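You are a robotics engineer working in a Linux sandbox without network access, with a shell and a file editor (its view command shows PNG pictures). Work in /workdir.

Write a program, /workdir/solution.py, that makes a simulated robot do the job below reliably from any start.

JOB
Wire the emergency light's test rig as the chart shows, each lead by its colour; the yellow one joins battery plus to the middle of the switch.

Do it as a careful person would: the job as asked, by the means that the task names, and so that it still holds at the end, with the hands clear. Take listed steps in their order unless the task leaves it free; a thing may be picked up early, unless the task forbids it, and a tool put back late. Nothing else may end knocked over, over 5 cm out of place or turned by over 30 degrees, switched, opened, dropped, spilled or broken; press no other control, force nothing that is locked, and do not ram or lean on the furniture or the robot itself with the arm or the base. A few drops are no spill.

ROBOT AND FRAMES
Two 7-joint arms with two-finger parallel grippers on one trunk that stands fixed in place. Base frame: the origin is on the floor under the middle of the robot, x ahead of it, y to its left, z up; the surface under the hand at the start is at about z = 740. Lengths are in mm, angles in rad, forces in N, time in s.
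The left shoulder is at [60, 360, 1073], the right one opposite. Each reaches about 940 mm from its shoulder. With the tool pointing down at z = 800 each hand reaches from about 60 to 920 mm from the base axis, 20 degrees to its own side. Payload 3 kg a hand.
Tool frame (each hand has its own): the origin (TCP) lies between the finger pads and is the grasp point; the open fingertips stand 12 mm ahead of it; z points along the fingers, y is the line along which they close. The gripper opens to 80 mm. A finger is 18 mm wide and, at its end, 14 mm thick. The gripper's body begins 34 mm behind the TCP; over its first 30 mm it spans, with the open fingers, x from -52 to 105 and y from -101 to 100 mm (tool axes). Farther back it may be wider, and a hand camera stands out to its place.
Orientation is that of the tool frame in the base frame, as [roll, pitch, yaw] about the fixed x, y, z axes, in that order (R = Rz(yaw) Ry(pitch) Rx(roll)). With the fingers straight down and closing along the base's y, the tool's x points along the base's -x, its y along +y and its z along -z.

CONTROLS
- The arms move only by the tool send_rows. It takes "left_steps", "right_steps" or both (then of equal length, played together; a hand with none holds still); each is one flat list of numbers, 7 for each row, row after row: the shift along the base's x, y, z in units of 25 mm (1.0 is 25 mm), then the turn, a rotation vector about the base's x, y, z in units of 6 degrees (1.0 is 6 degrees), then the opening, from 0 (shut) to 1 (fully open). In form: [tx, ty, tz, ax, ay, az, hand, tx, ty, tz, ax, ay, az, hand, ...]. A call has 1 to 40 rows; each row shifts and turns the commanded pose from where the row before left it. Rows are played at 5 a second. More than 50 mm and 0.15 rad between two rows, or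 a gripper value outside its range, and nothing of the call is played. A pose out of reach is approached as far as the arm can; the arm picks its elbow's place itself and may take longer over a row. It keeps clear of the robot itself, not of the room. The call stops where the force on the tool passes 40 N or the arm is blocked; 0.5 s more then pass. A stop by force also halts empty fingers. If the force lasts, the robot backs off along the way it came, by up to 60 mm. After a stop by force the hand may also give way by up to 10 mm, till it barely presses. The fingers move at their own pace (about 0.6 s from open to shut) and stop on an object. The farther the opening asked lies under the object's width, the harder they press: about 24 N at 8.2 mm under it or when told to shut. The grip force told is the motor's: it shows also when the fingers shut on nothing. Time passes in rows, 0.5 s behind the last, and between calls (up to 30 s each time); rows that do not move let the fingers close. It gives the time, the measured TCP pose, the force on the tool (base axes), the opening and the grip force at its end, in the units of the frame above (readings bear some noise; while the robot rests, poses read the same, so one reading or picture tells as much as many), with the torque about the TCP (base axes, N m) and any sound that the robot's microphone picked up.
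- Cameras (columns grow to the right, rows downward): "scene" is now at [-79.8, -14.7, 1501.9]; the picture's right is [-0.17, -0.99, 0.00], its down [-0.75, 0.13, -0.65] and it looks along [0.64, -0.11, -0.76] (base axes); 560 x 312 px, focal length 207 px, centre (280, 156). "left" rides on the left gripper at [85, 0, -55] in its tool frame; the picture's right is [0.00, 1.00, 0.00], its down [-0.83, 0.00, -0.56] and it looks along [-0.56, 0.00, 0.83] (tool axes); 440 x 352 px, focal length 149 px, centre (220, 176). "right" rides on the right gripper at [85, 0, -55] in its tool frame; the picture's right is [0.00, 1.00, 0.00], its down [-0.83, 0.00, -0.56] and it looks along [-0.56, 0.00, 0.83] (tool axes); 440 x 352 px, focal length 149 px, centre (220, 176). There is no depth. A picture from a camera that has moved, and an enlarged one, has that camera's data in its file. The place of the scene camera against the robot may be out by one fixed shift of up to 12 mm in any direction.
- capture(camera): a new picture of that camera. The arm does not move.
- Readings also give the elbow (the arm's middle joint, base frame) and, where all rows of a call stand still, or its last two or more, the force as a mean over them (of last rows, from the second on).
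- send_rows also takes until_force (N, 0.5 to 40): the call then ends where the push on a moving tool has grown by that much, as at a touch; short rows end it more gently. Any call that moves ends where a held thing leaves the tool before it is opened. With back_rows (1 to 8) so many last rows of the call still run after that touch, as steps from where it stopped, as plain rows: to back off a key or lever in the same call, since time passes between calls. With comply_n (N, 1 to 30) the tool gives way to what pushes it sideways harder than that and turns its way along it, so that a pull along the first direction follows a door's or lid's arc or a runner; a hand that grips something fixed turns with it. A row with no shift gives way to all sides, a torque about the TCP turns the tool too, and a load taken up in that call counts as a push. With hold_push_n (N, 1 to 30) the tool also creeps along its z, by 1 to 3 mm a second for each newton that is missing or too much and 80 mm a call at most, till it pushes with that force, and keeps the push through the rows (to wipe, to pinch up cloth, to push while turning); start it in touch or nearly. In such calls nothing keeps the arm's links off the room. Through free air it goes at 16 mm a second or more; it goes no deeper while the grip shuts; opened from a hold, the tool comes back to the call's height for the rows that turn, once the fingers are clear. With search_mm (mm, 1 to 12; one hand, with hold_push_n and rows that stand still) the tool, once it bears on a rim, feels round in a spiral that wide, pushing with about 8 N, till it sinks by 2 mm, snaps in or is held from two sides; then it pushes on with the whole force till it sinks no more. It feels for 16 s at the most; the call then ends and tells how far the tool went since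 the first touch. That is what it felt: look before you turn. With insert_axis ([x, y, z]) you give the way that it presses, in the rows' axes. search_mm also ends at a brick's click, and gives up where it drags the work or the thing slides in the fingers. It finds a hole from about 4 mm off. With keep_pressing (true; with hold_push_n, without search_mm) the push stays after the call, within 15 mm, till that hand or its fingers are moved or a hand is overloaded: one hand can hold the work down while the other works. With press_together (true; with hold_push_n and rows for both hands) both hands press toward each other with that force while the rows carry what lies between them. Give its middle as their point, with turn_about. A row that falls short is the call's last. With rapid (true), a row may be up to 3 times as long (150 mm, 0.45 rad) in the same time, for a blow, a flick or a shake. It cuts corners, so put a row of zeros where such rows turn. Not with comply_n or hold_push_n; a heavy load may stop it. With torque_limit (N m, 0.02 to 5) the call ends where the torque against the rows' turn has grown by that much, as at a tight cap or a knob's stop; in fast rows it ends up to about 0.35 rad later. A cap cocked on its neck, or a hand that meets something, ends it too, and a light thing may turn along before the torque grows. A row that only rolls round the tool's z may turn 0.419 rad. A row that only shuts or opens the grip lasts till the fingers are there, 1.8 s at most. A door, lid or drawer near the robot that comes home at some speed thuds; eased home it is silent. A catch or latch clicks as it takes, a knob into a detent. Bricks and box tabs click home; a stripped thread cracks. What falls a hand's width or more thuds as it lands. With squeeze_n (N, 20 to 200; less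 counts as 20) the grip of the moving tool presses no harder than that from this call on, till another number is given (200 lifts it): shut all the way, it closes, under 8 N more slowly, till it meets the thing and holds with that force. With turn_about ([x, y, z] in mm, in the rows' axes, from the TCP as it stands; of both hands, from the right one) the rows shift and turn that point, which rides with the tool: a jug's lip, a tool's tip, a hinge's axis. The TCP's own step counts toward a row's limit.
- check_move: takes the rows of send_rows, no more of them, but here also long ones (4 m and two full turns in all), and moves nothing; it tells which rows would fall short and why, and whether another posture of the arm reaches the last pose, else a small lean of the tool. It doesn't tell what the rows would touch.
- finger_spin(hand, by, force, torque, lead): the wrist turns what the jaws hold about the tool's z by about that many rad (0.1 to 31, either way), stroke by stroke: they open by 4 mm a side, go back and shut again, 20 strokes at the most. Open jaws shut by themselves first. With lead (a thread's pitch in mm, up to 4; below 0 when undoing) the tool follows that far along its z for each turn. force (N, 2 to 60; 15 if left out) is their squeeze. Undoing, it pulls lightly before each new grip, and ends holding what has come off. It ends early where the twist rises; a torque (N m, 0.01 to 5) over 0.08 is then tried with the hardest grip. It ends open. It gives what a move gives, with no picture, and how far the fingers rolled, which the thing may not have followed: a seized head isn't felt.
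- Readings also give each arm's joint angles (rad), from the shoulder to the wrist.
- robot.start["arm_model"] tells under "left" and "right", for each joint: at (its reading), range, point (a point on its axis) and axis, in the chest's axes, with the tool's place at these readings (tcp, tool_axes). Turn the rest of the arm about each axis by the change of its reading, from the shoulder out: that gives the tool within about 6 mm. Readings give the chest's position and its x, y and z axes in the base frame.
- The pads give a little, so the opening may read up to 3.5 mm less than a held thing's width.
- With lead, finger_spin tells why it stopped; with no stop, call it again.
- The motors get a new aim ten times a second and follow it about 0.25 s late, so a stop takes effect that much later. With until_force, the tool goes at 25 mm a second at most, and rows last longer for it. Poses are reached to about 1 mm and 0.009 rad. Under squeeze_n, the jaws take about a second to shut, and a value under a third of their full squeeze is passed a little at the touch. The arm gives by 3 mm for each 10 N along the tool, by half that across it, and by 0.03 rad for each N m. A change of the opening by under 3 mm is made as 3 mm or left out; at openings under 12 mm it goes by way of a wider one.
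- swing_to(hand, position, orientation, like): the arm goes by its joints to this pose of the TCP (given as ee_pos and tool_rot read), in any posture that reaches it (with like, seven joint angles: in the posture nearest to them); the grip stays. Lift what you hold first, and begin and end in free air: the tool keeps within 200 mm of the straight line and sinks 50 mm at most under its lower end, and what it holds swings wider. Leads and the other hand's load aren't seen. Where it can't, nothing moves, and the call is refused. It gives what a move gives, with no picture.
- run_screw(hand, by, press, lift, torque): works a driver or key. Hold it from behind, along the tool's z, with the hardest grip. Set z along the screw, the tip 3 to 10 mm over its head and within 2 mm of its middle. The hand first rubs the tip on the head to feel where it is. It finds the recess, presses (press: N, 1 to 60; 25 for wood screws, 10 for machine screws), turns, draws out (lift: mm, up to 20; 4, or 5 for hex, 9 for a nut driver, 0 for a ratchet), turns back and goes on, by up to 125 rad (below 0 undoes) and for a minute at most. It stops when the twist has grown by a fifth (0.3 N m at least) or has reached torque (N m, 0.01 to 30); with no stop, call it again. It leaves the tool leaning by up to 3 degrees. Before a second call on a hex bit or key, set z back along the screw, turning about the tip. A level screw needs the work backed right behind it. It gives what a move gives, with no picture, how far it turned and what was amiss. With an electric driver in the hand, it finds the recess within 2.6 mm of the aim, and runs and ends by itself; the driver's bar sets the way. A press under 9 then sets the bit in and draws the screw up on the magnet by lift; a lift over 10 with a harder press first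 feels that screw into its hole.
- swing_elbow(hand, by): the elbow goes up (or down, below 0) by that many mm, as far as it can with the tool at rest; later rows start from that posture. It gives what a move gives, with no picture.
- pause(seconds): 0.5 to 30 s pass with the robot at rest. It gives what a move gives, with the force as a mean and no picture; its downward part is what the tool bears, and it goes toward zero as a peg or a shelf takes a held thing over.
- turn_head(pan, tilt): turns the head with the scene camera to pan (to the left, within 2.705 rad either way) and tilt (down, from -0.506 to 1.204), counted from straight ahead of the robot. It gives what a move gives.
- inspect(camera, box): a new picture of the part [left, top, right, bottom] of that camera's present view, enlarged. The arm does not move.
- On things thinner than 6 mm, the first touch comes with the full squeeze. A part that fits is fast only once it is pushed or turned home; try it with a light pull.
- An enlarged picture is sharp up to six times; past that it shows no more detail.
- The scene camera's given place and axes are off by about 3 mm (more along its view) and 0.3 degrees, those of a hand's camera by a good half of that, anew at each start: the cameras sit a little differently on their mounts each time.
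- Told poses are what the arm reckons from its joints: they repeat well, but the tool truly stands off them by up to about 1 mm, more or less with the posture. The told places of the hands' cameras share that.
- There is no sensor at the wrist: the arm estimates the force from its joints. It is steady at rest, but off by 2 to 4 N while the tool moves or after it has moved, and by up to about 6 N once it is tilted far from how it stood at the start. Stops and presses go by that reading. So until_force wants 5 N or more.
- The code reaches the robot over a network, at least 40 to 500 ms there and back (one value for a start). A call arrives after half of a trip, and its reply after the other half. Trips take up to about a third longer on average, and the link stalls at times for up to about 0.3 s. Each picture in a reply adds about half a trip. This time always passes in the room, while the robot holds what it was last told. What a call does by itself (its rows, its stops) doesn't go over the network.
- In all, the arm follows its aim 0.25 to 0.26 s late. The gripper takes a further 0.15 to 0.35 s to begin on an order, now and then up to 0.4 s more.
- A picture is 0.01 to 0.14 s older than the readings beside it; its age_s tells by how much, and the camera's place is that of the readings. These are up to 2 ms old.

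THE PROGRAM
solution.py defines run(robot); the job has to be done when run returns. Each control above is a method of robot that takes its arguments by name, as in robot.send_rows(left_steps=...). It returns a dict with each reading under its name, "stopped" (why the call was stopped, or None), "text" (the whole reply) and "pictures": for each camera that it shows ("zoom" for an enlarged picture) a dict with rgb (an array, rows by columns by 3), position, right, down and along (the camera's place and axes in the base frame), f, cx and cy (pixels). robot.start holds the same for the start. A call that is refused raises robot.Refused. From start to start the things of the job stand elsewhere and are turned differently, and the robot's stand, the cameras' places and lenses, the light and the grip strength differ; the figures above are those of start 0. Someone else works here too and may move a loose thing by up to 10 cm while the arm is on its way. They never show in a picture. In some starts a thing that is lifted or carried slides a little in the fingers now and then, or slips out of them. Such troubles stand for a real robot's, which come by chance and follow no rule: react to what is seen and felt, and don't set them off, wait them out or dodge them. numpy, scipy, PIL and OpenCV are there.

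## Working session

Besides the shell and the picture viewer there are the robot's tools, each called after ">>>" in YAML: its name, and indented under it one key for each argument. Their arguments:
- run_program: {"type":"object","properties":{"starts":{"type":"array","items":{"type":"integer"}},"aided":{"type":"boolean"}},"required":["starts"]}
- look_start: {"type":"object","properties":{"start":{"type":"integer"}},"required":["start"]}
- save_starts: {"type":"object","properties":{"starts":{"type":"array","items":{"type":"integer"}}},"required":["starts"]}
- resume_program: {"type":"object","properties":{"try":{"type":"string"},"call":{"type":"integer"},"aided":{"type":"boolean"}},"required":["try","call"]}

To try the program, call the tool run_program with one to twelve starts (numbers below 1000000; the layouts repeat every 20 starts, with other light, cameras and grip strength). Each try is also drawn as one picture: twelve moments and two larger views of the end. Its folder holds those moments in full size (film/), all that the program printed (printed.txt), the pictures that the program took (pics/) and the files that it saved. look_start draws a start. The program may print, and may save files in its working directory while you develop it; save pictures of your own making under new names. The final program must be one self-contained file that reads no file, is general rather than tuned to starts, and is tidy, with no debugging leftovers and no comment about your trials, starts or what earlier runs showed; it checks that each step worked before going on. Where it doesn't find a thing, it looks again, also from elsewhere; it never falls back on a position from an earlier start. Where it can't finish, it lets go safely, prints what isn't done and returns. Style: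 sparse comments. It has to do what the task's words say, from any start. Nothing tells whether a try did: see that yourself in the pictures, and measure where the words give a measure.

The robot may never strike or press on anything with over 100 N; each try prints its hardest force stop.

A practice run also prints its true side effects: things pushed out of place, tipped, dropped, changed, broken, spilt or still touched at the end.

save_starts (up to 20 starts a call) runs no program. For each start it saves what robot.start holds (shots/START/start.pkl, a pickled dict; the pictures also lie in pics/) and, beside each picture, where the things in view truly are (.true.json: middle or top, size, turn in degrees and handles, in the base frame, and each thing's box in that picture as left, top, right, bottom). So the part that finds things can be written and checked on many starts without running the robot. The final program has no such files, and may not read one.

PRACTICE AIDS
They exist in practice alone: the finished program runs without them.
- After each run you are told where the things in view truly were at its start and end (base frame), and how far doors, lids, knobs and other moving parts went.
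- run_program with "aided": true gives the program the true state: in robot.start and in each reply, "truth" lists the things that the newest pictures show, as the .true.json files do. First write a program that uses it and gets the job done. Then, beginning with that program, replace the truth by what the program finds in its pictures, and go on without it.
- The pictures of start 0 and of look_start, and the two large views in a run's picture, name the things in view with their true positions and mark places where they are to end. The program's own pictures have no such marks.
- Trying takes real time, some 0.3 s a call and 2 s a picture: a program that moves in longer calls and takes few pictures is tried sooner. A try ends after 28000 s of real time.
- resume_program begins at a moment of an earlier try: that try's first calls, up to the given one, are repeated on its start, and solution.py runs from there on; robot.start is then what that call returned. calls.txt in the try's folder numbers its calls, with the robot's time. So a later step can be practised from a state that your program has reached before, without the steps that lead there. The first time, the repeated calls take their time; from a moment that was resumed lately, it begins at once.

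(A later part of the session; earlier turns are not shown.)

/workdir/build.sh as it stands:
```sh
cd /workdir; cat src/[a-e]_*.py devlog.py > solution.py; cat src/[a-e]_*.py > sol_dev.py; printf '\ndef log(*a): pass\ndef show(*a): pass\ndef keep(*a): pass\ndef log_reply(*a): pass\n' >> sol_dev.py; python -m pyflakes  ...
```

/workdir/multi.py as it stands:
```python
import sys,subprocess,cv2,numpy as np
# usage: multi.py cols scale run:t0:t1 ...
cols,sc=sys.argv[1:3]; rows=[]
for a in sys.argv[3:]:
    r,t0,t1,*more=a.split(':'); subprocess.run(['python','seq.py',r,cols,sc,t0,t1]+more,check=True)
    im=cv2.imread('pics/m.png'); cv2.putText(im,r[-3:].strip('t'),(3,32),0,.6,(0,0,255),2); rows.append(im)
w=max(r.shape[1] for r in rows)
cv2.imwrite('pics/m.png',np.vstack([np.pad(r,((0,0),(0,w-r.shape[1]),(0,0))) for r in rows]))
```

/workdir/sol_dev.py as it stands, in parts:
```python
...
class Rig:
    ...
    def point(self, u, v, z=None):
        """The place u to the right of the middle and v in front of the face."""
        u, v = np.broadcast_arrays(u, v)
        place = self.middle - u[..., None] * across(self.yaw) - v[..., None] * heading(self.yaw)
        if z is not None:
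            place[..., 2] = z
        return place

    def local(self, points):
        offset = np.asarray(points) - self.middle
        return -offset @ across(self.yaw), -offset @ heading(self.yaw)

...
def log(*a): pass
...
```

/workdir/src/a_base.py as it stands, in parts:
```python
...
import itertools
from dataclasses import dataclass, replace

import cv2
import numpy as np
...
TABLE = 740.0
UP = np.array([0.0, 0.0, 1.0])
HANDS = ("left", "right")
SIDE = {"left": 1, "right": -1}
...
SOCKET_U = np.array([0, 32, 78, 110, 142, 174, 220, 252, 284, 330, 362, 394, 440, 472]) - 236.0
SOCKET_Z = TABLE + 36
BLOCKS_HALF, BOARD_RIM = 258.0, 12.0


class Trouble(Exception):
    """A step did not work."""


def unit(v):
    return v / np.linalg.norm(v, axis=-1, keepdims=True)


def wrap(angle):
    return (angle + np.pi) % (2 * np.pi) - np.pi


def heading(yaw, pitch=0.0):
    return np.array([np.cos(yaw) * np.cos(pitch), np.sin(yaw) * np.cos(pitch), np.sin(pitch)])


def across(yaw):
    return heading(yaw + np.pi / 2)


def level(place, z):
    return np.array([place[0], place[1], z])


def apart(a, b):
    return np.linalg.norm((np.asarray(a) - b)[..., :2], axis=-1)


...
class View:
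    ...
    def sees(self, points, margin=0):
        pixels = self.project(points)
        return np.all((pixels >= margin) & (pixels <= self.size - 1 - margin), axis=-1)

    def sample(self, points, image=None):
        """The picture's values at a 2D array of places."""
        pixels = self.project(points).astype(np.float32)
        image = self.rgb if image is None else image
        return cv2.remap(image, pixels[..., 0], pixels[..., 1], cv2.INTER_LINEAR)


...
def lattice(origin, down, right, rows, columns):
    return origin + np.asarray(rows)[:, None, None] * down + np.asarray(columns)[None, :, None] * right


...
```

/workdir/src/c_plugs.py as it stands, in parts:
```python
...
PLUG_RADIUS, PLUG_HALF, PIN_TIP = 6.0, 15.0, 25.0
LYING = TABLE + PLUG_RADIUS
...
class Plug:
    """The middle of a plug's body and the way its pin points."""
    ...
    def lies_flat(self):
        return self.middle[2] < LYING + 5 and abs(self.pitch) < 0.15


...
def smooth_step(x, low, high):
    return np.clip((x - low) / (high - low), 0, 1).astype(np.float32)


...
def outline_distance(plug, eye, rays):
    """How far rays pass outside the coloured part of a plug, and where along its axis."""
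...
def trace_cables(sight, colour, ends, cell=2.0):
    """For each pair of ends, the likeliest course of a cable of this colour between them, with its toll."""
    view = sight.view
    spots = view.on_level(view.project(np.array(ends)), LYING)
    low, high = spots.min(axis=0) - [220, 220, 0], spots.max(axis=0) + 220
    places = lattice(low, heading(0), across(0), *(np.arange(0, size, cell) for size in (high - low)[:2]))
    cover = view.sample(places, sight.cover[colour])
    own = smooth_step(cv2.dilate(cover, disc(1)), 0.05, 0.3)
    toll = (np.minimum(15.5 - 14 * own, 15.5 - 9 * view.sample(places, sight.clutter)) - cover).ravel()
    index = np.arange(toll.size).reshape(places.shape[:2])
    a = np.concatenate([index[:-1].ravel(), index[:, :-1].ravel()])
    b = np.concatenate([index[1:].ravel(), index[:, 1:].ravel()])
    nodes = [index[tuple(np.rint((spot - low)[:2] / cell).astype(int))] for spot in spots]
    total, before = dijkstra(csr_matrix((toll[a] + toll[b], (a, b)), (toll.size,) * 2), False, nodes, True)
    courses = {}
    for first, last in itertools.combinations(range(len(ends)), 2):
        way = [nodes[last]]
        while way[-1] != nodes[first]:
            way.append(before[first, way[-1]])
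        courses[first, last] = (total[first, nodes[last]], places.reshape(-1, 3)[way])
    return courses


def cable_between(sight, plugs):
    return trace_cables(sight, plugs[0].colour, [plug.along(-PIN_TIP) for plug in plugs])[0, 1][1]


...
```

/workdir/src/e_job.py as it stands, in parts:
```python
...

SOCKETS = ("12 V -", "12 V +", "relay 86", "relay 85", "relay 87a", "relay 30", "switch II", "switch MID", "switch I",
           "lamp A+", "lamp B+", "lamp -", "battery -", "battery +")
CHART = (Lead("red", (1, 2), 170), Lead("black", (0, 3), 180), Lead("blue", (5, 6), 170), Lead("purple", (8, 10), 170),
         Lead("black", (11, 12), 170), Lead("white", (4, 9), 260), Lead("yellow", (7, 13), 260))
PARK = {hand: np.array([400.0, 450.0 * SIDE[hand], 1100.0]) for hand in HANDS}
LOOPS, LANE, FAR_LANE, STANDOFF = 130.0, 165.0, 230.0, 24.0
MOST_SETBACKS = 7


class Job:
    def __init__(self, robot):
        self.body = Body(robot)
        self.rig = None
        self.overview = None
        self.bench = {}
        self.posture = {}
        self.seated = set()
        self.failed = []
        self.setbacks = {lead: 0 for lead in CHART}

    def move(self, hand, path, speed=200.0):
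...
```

```bash
cd /workdir; cat > t16.py <<'EOF'
import glob,re,numpy as np
num=lambda l:[float(a) for a in re.findall(r'-?\d+\.?\d*',l)]
out=[]
for d in sorted(glob.glob('runs/01[013]_*')):
    try: L=open(d+'/log.txt').read().split('\n')
    except: continue
    mid=[num(l)[:2] for l in L if l.startswith('fits')]
    if not mid: continue
    mid=np.array(mid[0]); G=[]
    for k,l in enumerate(L):
        if l.startswith('grasp'):
            p=num(L[k-1]); g=num(l); G.append((p[:2],g[:2],g[3],g[-1],'limit' in L[k+1] or 'limit' in L[k+2] and L[k+2].startswith('   *') and False,g[2]))
    def loc(P,y): o=np.array(P)-mid; return np.array([-(o@[-np.sin(y),np.cos(y)]),-(o@[np.cos(y),np.sin(y)])])
    ys=np.arange(-.3,.3,.002); ry=ys[np.argmin([np.median([abs(loc(g[1],y)[1]-g[0][1]-3) for g in G]) for y in ys])]
    for p,g,yaw,entry,hit,z in G:
        h=np.array([np.cos(yaw),np.sin(yaw)]); a=np.array([-h[1],h[0]])
        need=None
        for t in range(0,45,2):   # palm half thickness at which it would touch
            for e in (0,entry):
                pts=np.array([loc(np.array(g)+(e+s*t)*h+b*a,ry) for s in(-1,1) for b in np.linspace(-100,100,81)])
                if np.any((pts[:,1]<0)&(abs(pts[:,0])<260)): need=t;break
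            if need is not None: break
        if need is not None and need<34 or hit: out.append((need if need is not None else 99,hit,d[-2:],p,round(yaw-ry,2),z))
for o in sorted(out)[:30]: print(o)
EOF
python t16.py
```

```text
(0, True, '49', [-349.72, 34.24], np.float64(0.51), 754.2)
(8, False, '22', [229.0, 87.85], np.float64(-0.86), 756.2)
(16, False, '22', [127.54, 82.22], np.float64(-0.78), 756.2)
(16, True, '39', [342.01, -26.34], np.float64(0.41), 754.2)
(20, False, '22', [-85.4, 71.91], np.float64(0.68), 756.2)
(20, False, '22', [260.34, 108.28], np.float64(-1.06), 756.2)
(20, False, '23', [-0.69, 63.33], np.float64(-0.55), 754.2)
(20, False, '24', [303.4, 48.52], np.float64(-0.41), 754.2)
(20, False, '28', [-143.16, 84.62], np.float64(-0.87), 754.2)
(20, False, '30', [-217.92, 52.42], np.float64(0.38), 754.2)
(22, False, '23', [62.07, 58.74], np.float64(0.49), 754.2)
(22, False, '27', [-232.04, 84.1], np.float64(0.82), 754.2)
(22, False, '27', [128.14, 75.99], np.float64(-0.71), 754.2)
(22, False, '28', [-339.84, 18.23], np.float64(0.01), 754.2)
(22, False, '29', [121.51, 69.32], np.float64(-0.63), 754.2)
(22, False, '31', [-227.0, 78.73], np.float64(0.77), 754.2)
(22, False, '32', [-103.66, 28.2], np.float64(-0.16), 764.53)
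(22, False, '32', [171.78, 55.97], np.float64(0.48), 754.2)
(22, False, '33', [27.61, 68.77], np.float64(0.56), 754.2)
(22, False, '36', [-278.39, 32.55], np.float64(0.19), 754.2)
(22, False, '36', [-201.19, 71.98], np.float64(0.67), 754.2)
(22, False, '36', [215.9, 48.69], np.float64(-0.31), 754.2)
(22, False, '37', [-133.15, 51.12], np.float64(-0.39), 754.2)
(22, False, '43', [0.62, 60.73], np.float64(-0.51), 754.2)
(22, False, '48', [60.26, 56.86], np.float64(0.48), 754.2)
(22, False, '48', [230.07, 85.77], np.float64(-0.87), 754.2)
(22, False, '49', [119.67, 71.3], np.float64(-0.66), 754.2)
(24, False, '25', [-237.55, 93.53], np.float64(0.98), 754.2)
(24, False, '26', [224.63, 66.03], np.float64(-0.59), 754.2)
(24, False, '32', [-153.0, 41.45], np.float64(-0.27), 754.2)
numpy/_core/fromnumeric.py:3860: RuntimeWarning: Mean of empty slice.
  return _methods._mean(a, axis=axis, dtype=dtype,
numpy/_core/_methods.py:144: RuntimeWarning: invalid value encountered in scalar divide
  ret = ret.dtype.type(ret / rcount)
```

```bash
cd /workdir; python multi.py 4 0.95 013_start37:260:425 013_start38:270:445
```

```text
(no output)
```

View /workdir/pics/m.png

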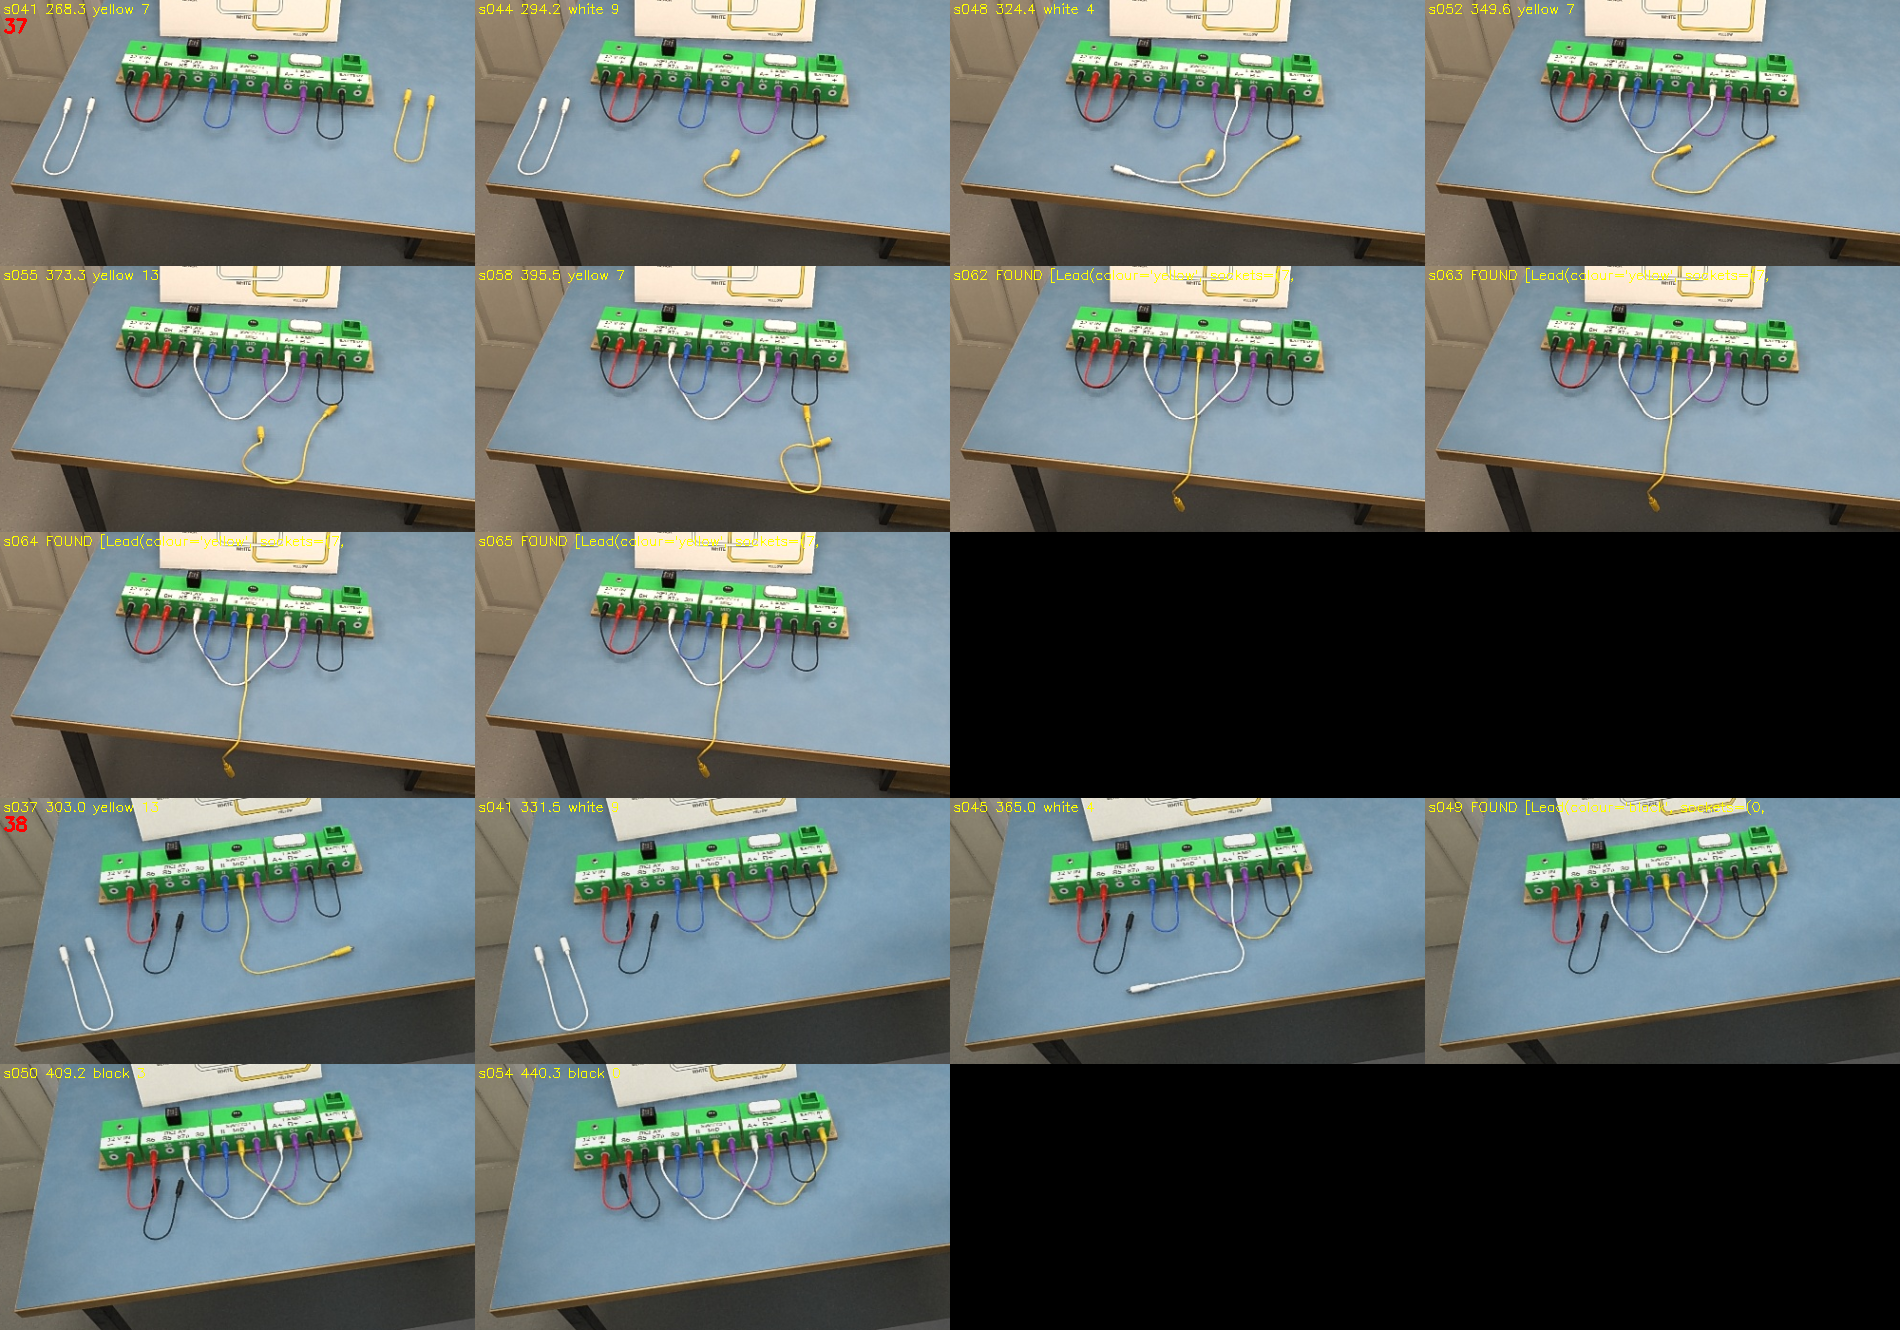

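```bash
cd /workdir; cat t15.py | head -40; python t15.py | head -70
```

```text
import glob,re,numpy as np
from sol_dev import SOCKET_U
rows=[]
for d in sorted(glob.glob('runs/01[013]_*')):
    L=[l for l in open(d+'/log.txt').read().split('\n') if l.startswith('==')]
    E=[(l.split()[2],int(l.split()[3]),[float(v) for v in re.findall(r'-?\d+\.?\d*',l.split('[')[1])]) for l in L]
    seen=set()
    for a,b in zip(E,E[1:]):
        key=(a[0],a[1]>10)
        if key in seen: continue
        seen.add(key)
        if a[0]==b[0] and a[1]!=b[1] and a[0] not in('white','yellow') and abs(a[1]-b[1])<4:
            m=1 if b[1]>a[1] else -1   # trailing side positive
            su=SOCKET_U[a[1]]
            rows.append((d[-2:],a[0][:3],a[1],m*(a[2][0]-su),a[2][1],-m*a[2][2],m*(b[2][0]-su),b[2][1],-m*b[2][2]))
rows.sort(key=lambda r:(round(r[3]/40),r[4]))
print(len(rows))
for r in rows[::2]: print('%s %s %2d  from %4.0f %4.0f %5.2f -> trailing %4.0f %4.0f %5.2f'%r)
112
38 red  1  from  -35  117  0.42 -> trailing  111  186  2.07
34 bla  3  from   -4   52  0.26 -> trailing   56   54  0.36
26 bla 11  from   10   62  0.27 -> trailing   66   66  0.58
43 pur  8  from    6   64  0.38 -> trailing  108  192  2.08
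36 bla 11  from   15   67 -0.25 -> trailing   58   51  0.31
37 blu  5  from   13   78 -0.34 -> trailing   58   52  0.36
44 blu  5  from    5   87 -0.65 -> trailing   45   41  0.10
43 blu  5  from   10   93 -0.29 -> trailing   63   61  0.50
21 red  2  from    7  115 -0.04 -> trailing   72   88  0.90
38 pur  8  from   16  124  0.04 -> trailing   75  107  1.14
48 blu  5  from   18  125 -0.07 -> trailing   76  102  1.05
37 bla 11  from   16  133  0.22 -> trailing   76  130  1.37
34 bla 12  from    0  159  0.38 -> trailing   66  158  1.68
34 blu  5  from   18  169  0.09 -> trailing   71  156  1.68
35 red  2  from   15  193  0.50 -> trailing   64  198  2.14
25 bla 12  from    1  208 -0.90 -> trailing   90  125  1.32
49 bla 12  from    7  213 -0.35 -> trailing  120  121  1.40
37 pur  8  from   28   51 -0.03 -> trailing   72   49  0.40
30 bla 11  from   31   53 -0.06 -> trailing   74   49  0.45
29 red  2  from   57   55 -0.07 -> trailing  102   48  0.45
27 pur  8  from   40   63  0.34 -> trailing   83   76  0.70
29 pur  8  from   25   63  0.20 -> trailing   72   69  0.64
36 blu  5  from   32   64  0.41 -> trailing   76   80  0.77
28 bla 11  from   22   70  0.52 -> trailing   72   88  0.89
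34 red  2  from   53   78 -0.12 -> trailing   92   67  0.73
22 bla 11  from   22   82  0.27 -> trailing   72   88  0.88
22 pur  8  from   37   85  0.05 -> trailing   81   80  0.81
26 red  2  from   29   96  0.48 -> trailing   76  109  1.14
49 blu  5  from   41   98  0.43 -> trailing   83  110  1.15
28 bla  0  from   51   98 -0.09 -> trailing   92   86  0.84
48 bla  0  from   52   99 -0.09 -> trailing   92   87  0.83
43 bla 11  from   56  122  0.23 -> trailing   98  121  1.31
38 blu  5  from   24  124  0.40 -> trailing   74  129  1.37
27 blu  5  from   54  127 -0.37 -> trailing   88   96  0.99
44 pur  8  from   37  142 -0.47 -> trailing   78   97  1.03
24 red  2  from   28  143 -0.19 -> trailing   79  112  1.20
36 pur 10  from   26  146  0.28 -> trailing   75  144  1.52
26 blu  5  from   48  147  0.11 -> trailing   91  137  1.47
24 bla 11  from   49  148  0.05 -> trailing   93  133  1.43
37 red  2  from   58  156 -0.25 -> trailing  100  141  1.54
23 red  2  from   57  158 -0.04 -> trailing   93  136  1.47
28 red  2  from   41  168  0.12 -> trailing   75  151  1.55
48 red  2  from   38  172  0.14 -> trailing   75  156  1.38
27 bla 12  from   54  191 -0.33 -> trailing   97  145  1.56
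21 pur  8  from   73   77 -0.47 -> trailing   99   52  0.67
26 bla  0  from   92   86 -0.05 -> trailing  113  119  1.20
43 bla  0  from   69   98  0.49 -> trailing  108  111  1.23
27 bla  0  from   86  155 -0.23 -> trailing  113  136  1.40
30 bla  0  from  122   52  0.05 -> trailing  127  154  1.60
25 pur  8  from  118   62 -0.17 -> trailing  124  165  1.66
21 bla  0  from  106   66 -0.19 -> trailing  116  119  1.21
49 bla  0  from  108   77 -0.01 -> trailing  118  131  1.35
31 bla  0  from  116   83  0.32 -> trailing  123  135  1.42
32 bla  0  from  122  131 -0.59 -> trailing  149   94  0.93
24 bla  0  from  115  163 -0.06 -> trailing  135  153  1.66
25 bla  0  from  151   55 -0.06 -> trailing  137  130  1.42
```

```bash
cd /workdir; cp -r src src_v013; git mv 2>/dev/null; mv src/e_job.py src/f_job.py; sed -i 's/\[a-e\]/[a-f]/g' build.sh
python - <<'EOF'
import re
p='src/a_base.py'; s=open(p).read()
s=s.replace("from dataclasses import dataclass, replace\n","from dataclasses import dataclass, replace\nfrom functools import cache\n")
s=s.replace("BLOCKS_HALF, BOARD_RIM = 258.0, 12.0\n","BOARD_HALF, BOARD_RIM = 276.0, 12.0\n")
s=s.replace('''

class Trouble(Exception):''','''SOCKETS = ("12 V -", "12 V +", "relay 86", "relay 85", "relay 87a", "relay 30", "switch II", "switch MID", "switch I",
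           "lamp A+", "lamp B+", "lamp -", "battery -", "battery +")


@dataclass(frozen=True)
class Lead:
    colour: str
    sockets: tuple
    long: bool = False

    def outward(self, socket):
        """The way along the face from the lead's other socket to this one."""
        return 1 if socket == max(self.sockets) else -1


CHART = (Lead("red", (1, 2)), Lead("black", (0, 3)), Lead("blue", (5, 6)), Lead("purple", (8, 10)), Lead("black", (11, 12)),
         Lead("white", (4, 9), long=True), Lead("yellow", (7, 13), long=True))


class Trouble(Exception):''')
open(p,'w').write(s)

p='src/c_plugs.py'; s=open(p).read()
s=s.replace("15.5 - 9 * view.sample(places, sight.clutter))","15.5 - 9 * np.minimum(view.sample(places, sight.clutter), 1))")
s=s[:s.index("def cable_between")].rstrip()+"\n\n\n"
open(p,'w').write(s)
EOF
cat > src/d_grasp.py <<'EOF'
GRASP_Z, HIGH_GRASP_Z = TABLE + 14.2, TABLE + 16.2
CARRY_Z, HOVER_Z, VIEW_Z = TABLE + 66, TABLE + 92, TABLE + 125
NEAREST, FARTHEST = 290.0, 775.0
PAD_HALF, FINGER = 9.0, 14.0
# The underside of the gripper and its camera: ahead of the TCP, and to its left.
PALM = np.array([(a, b) for a in (-17, 17) for b in np.linspace(-102, 102, 35)] + [(-70, -20), (-70, 20)], float)
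FINGERTIPS = np.array([(a, b) for a in (-PAD_HALF, PAD_HALF) for b in (-26, 0, 26)])
ENTRIES = (0, -12, 12, -24, 24, -36, 36, -50, 50, -65, -80, -95, -110)


def shoulder(hand):
    return np.array([60.0, 360.0 * SIDE[hand], 1073.0])


def reaches(hand, place):
    distance = apart(place, shoulder(hand))
    return (NEAREST < distance) & (distance < FARTHEST)


def within_reach(hand, place):
    offset = level(place - shoulder(hand), 0)
    return place - offset + unit(offset) * np.clip(np.linalg.norm(offset), NEAREST + 20, FARTHEST)


def best_hand(place):
    return min(HANDS, key=lambda hand: abs(apart(place, shoulder(hand)) - 500))


def wrist_yaw(hand, place, yaw):
    """This yaw as the wrist can take it at a place, or None."""
    offset = place - shoulder(hand)
    bearing = np.arctan2(offset[1], offset[0])
    for choice in (wrap(yaw), wrap(yaw) - SIDE[hand] * 2 * np.pi):
        if max(-3.8 + SIDE[hand] * bearing, -3.5) < SIDE[hand] * choice < min(2.15 + SIDE[hand] * bearing, 2.4):
            return choice
    return None


def placed(outline, place, yaw):
    return place + outline[:, :1] * heading(yaw) + outline[:, 1:] * across(yaw)


def clears_rig(rig, place, yaw):
    for outline, rim in ((PALM, 2), (FINGERTIPS, BOARD_RIM)):
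        u, v = rig.local(placed(outline, place, yaw))
        if np.any((v < rim) & (np.abs(u) < BOARD_HALF)):
            return False
    return True


@dataclass
class Grasp:
    """`entry` is where the fingers come down, counted from `place` along the tool's yaw."""
    hand: str
    place: np.ndarray
    yaw: float
    reverse: bool
    direct: bool
    cost: float
    opening: float = 24.0
    entry: float = 0.0

    def landing(self):
        return self.place + self.entry * heading(self.yaw)

    def resembles(self, other):
        return apart(self.landing(), other.landing()) < 9 and abs(wrap(self.yaw - other.yaw)) < 0.35


def possible_grasps(rig, plug, socket, failed, hands=HANDS):
    """Grasps that reach and clear the rig, best first. Direct ones can take the plug on to its socket."""
    grasps = []
    for hand, reverse, skew, offset in itertools.product(hands, (False, True), (0, -0.25, 0.25, -0.5, 0.5), (-3, -7, -10)):
        place = level(plug.along(offset), GRASP_Z if plug.lies_flat() else max(GRASP_Z, plug.along(offset)[2] + 7))
        yaw = wrist_yaw(hand, place, plug.yaw + skew + np.pi * reverse)
        if yaw is None or not reaches(hand, place) or not clears_rig(rig, place, yaw):
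            continue
        direct = not reverse and reaches(hand, rig.point(SOCKET_U[socket], 15))
        distances = [apart(p, shoulder(hand)) for p in (place, rig.socket(socket))]
        cost = 500 * (not direct) + 100 * reverse + 120 * skew ** 2 + 0.6 * abs(offset + 3)
        cost += 0.05 * max(distances) + max(0, NEAREST + 50 - min(distances))
        cost += 15 * sum(old.hand == hand and apart(old.place, place) < 20 for old in failed)
        grasps.append(Grasp(hand, place, yaw, reverse, direct, cost, 24 + 16 * abs(skew)))
    return sorted(grasps, key=lambda g: g.cost)


def obstacles(sights, plug, places):
    """How surely something other than the plug is at these places: every sight has to allow it."""
    result = 1.0
    for sight in sights:
        view = sight.view
        coloured, pin, along = outline_distance(plug, view.eye, unit(places - view.eye))
        own = ((coloured < 1.5) & (along > -35)) | (pin < 2)
        other = view.sample(places, sight.clutter) - own * view.sample(places, sight.cover[plug.colour])
        other = np.where(own & (places[..., 2] < plug.middle[2]), 1.0, other * (pin > 2) * (np.abs(coloured) > 1.5))
        result = np.minimum(result, np.where(view.sees(places), other, 0.03))
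    return result


def plan_grasp(rig, sights, plug, grasps, loop_gap, failed, cell=1.5):
    """The grasp, with its opening and way in, that meets the least of what lies around the plug.

    A loop that gets between the fingers is carried off with them, so they come down outside the loops and slide in low.
    """
    rows, columns = np.arange(-135, 70, cell), np.arange(-80, 80, cell)
    bottom = TABLE if plug.lies_flat() else max(TABLE, plug.middle[2] - PLUG_RADIUS)
    floor = lattice(level(plug.middle, bottom), heading(plug.yaw), across(plug.yaw), rows, columns)
    beside = (np.abs(columns)[None, :] > PLUG_RADIUS + 2) * cell ** 2
    lying = obstacles(sights, plug, floor + 2 * UP) * beside
    raised = obstacles(sights, plug, floor + 9 * UP) * beside
    floating = np.max([obstacles(sights, plug, floor + z * UP) for z in range(16, 47, 5)], axis=0) * cell ** 2
    tall = np.maximum(raised, floating)
    floating += 0.3 * smooth_step(loop_gap(floor), 8, 0) * cell ** 2
    best = None
    for grasp, narrower in itertools.product(grasps, (0, 5)):
        if best is not None and grasp.cost > best.cost:
            break
        x, y = (floor - grasp.place) @ heading(grasp.yaw), np.abs((floor - grasp.place) @ across(grasp.yaw))
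        half = (grasp.opening - narrower) / 2
        fingers = (y > half - 1) & (y < half + FINGER + 1)
        pinched = (y < half) & (np.abs(x) < PAD_HALF + 1)
        cables = lying[pinched | fingers & (np.abs(x) < PAD_HALF)].sum()
        place = level(grasp.place, max(grasp.place[2], HIGH_GRASP_Z if cables > 12 else GRASP_Z))
        for entry in ENTRIES:
            landing = np.abs(x - entry) < PAD_HALF + 2
            swept = fingers & (x > min(entry, 0) - PAD_HALF) & (x < max(entry, 0) + PAD_HALF)
            option = replace(grasp, place=place, opening=2 * half, entry=entry)
            option.cost += (narrower + 0.15 * abs(entry) + 3 * (entry != 0) + 0.15 * cables + 0.6 * raised[pinched].sum()
                            + 0.5 * tall[landing & fingers].sum() + 0.6 * floating[landing & (y < half + FINGER / 2)].sum()
                            + 0.15 * raised[swept].sum() + 0.03 * lying[swept].sum()
                            + 80 * sum(option.resembles(old) for old in failed))
            if (best is None or option.cost < best.cost) and reaches(option.hand, option.landing()) \
                    and clears_rig(rig, option.landing(), option.yaw):
                best = option
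    return best


EOF
cat > src/e_order.py <<'EOF'
LANE, LANDING, FAR_LANE = 165.0, 185.0, 220.0


@dataclass(eq=False)
class Stage:
    """A lead as it lies now or is expected to lie: its filled sockets, its loose plugs and its course on the bench."""
    lead: Lead
    seated: tuple
    plugs: list
    course: np.ndarray
    moves: tuple = ()

    def loop_gap(self, rig, places):
        """How far places are from the part of the lead that floats in front of its sockets."""
        if not self.seated:
            return np.full(places.shape[:-1], np.inf)
        ends = SOCKET_U[list(self.seated)]
        (u, v), half = rig.local(places), np.ptp(ends) / 2
        bulge = 95 if half == 0 else 170 if self.lead.long else 128
        return np.hypot(u - ends.mean(), np.maximum(0, v + half - bulge)) - half

    def gap(self, places):
        """How near places come to the part of the lead that lies on the bench."""
        return apart(self.course[:, None], np.reshape(places, (-1, 3))).min(initial=np.inf)


@dataclass(eq=False)
class Move:
    """A plug goes into a socket. The rest of its lead is dragged along, or lifted clear and laid down again."""
    before: Stage
    plug: Plug
    socket: int
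    lifted: bool
    after: Stage
    cost: float


def trailing_plug(rig, lead, plug, socket, lifted):
    """Where the other plug is likely to come to lie when this one is taken to a socket."""
    inward, (u, v) = -lead.outward(socket), rig.local(plug.middle)
    offset = inward * (u - SOCKET_U[socket])
    if lead.long:
        aside, v, turn = 200, FAR_LANE, 1.4
    elif lifted:
        aside, v, turn = 112, LANDING, 2.1
    else:
        v = np.clip(v - 10 - 45 * inward * wrap(plug.yaw - rig.yaw), 130 if offset > 80 else 50, 155)
        aside, turn = np.clip(62 + offset / 2, 50, 135), v / 95
    return Plug(lead.colour, rig.point(SOCKET_U[socket] + inward * aside, v, LYING), rig.yaw - inward * turn)


def half_done(rig, lead, socket, plug):
    cable = np.linspace(rig.point(SOCKET_U[socket], 120), plug.along(-60), 12)
    return Stage(lead, (socket,), [plug], np.vstack([cable, plug.along(np.arange(-60, PIN_TIP, 8))]))


def add_moves(rig, stage, failed):
    """Give a stage the ways in which its lead can be finished."""
    lead = stage.lead
    done = Stage(lead, lead.sockets, [], np.empty((0, 3)))

    def move(before, plug, socket, lifted, after, cost=0.0):
        cost += min([grasp.cost for grasp in possible_grasps(rig, plug, socket, failed)], default=900)
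        cost += 100 * sum(apart(old.place, plug.middle) < 20 for old in failed)
        before.moves += (Move(before, plug, socket, lifted, after, cost),)

    if stage.seated:
        move(stage, stage.plugs[0], sum(lead.sockets) - stage.seated[0], False, done)
        return
    plugs = sorted(stage.plugs, key=lambda plug: rig.local(plug.along(-PIN_TIP))[0])
    leading = int(sum(SOCKET_U[k] - rig.local(plug.middle)[0] for k, plug in zip(lead.sockets, plugs)) > 0)
    for (k, plug), lifted in itertools.product(enumerate(plugs), (False,) if lead.long else (False, True)):
        socket = lead.sockets[leading if lead.long else k]
        half = half_done(rig, lead, socket, trailing_plug(rig, lead, plug, socket, lifted))
        move(half, half.plugs[0], sum(lead.sockets) - socket, False, done)
        move(stage, plug, socket, lifted, half, 55 if lifted else 40 * (k != leading))


def clash(rig, move, other):
    """How much another lead is in the way of a move, or is disturbed by it."""
    body = move.plug.along(np.array([-12.0, 6.0]))
    cost = (70 + 50 * len(other.seated)) * smooth_step(other.loop_gap(rig, body).min(), 34, 16)
    cost += 45 * smooth_step(other.gap(body), 28, 10) + 12 * (len(other.seated) == 1)
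    cost += sum(60 * smooth_step(move.before.gap(plug.along(np.array([-12.0, 0.0, 12.0]))), 14, 6) for plug in other.plugs)
    if not move.before.seated:
        cost += sum(40 * smooth_step(other.loop_gap(rig, plug.middle), 20, 0) for plug in move.before.plugs)
        cost += 200 * (not move.lifted and not other.seated and other.gap(move.before.course) < 2.5)
    return float(cost)


def next_move(rig, stages, setbacks):
    """The first move of the order in which the leads are least in each other's way."""
    clashes = cache(lambda move, other: clash(rig, move, other))

    def options(state):
        for k, stage in enumerate(state):
            others = state[:k] + state[k + 1:]
            for move in stage.moves:
                rest = least(state[:k] + (move.after,) + state[k + 1:])
                yield move.cost + sum(clashes(move, other) for other in others) + rest, move

    @cache
    def least(state):
        return min((cost for cost, _ in options(state)), default=0.0)

    return min(options(tuple(stages)), key=lambda option: option[0] + 30 * setbacks[option[1].before.lead])[1]


EOF
```

```text
(no output)
```

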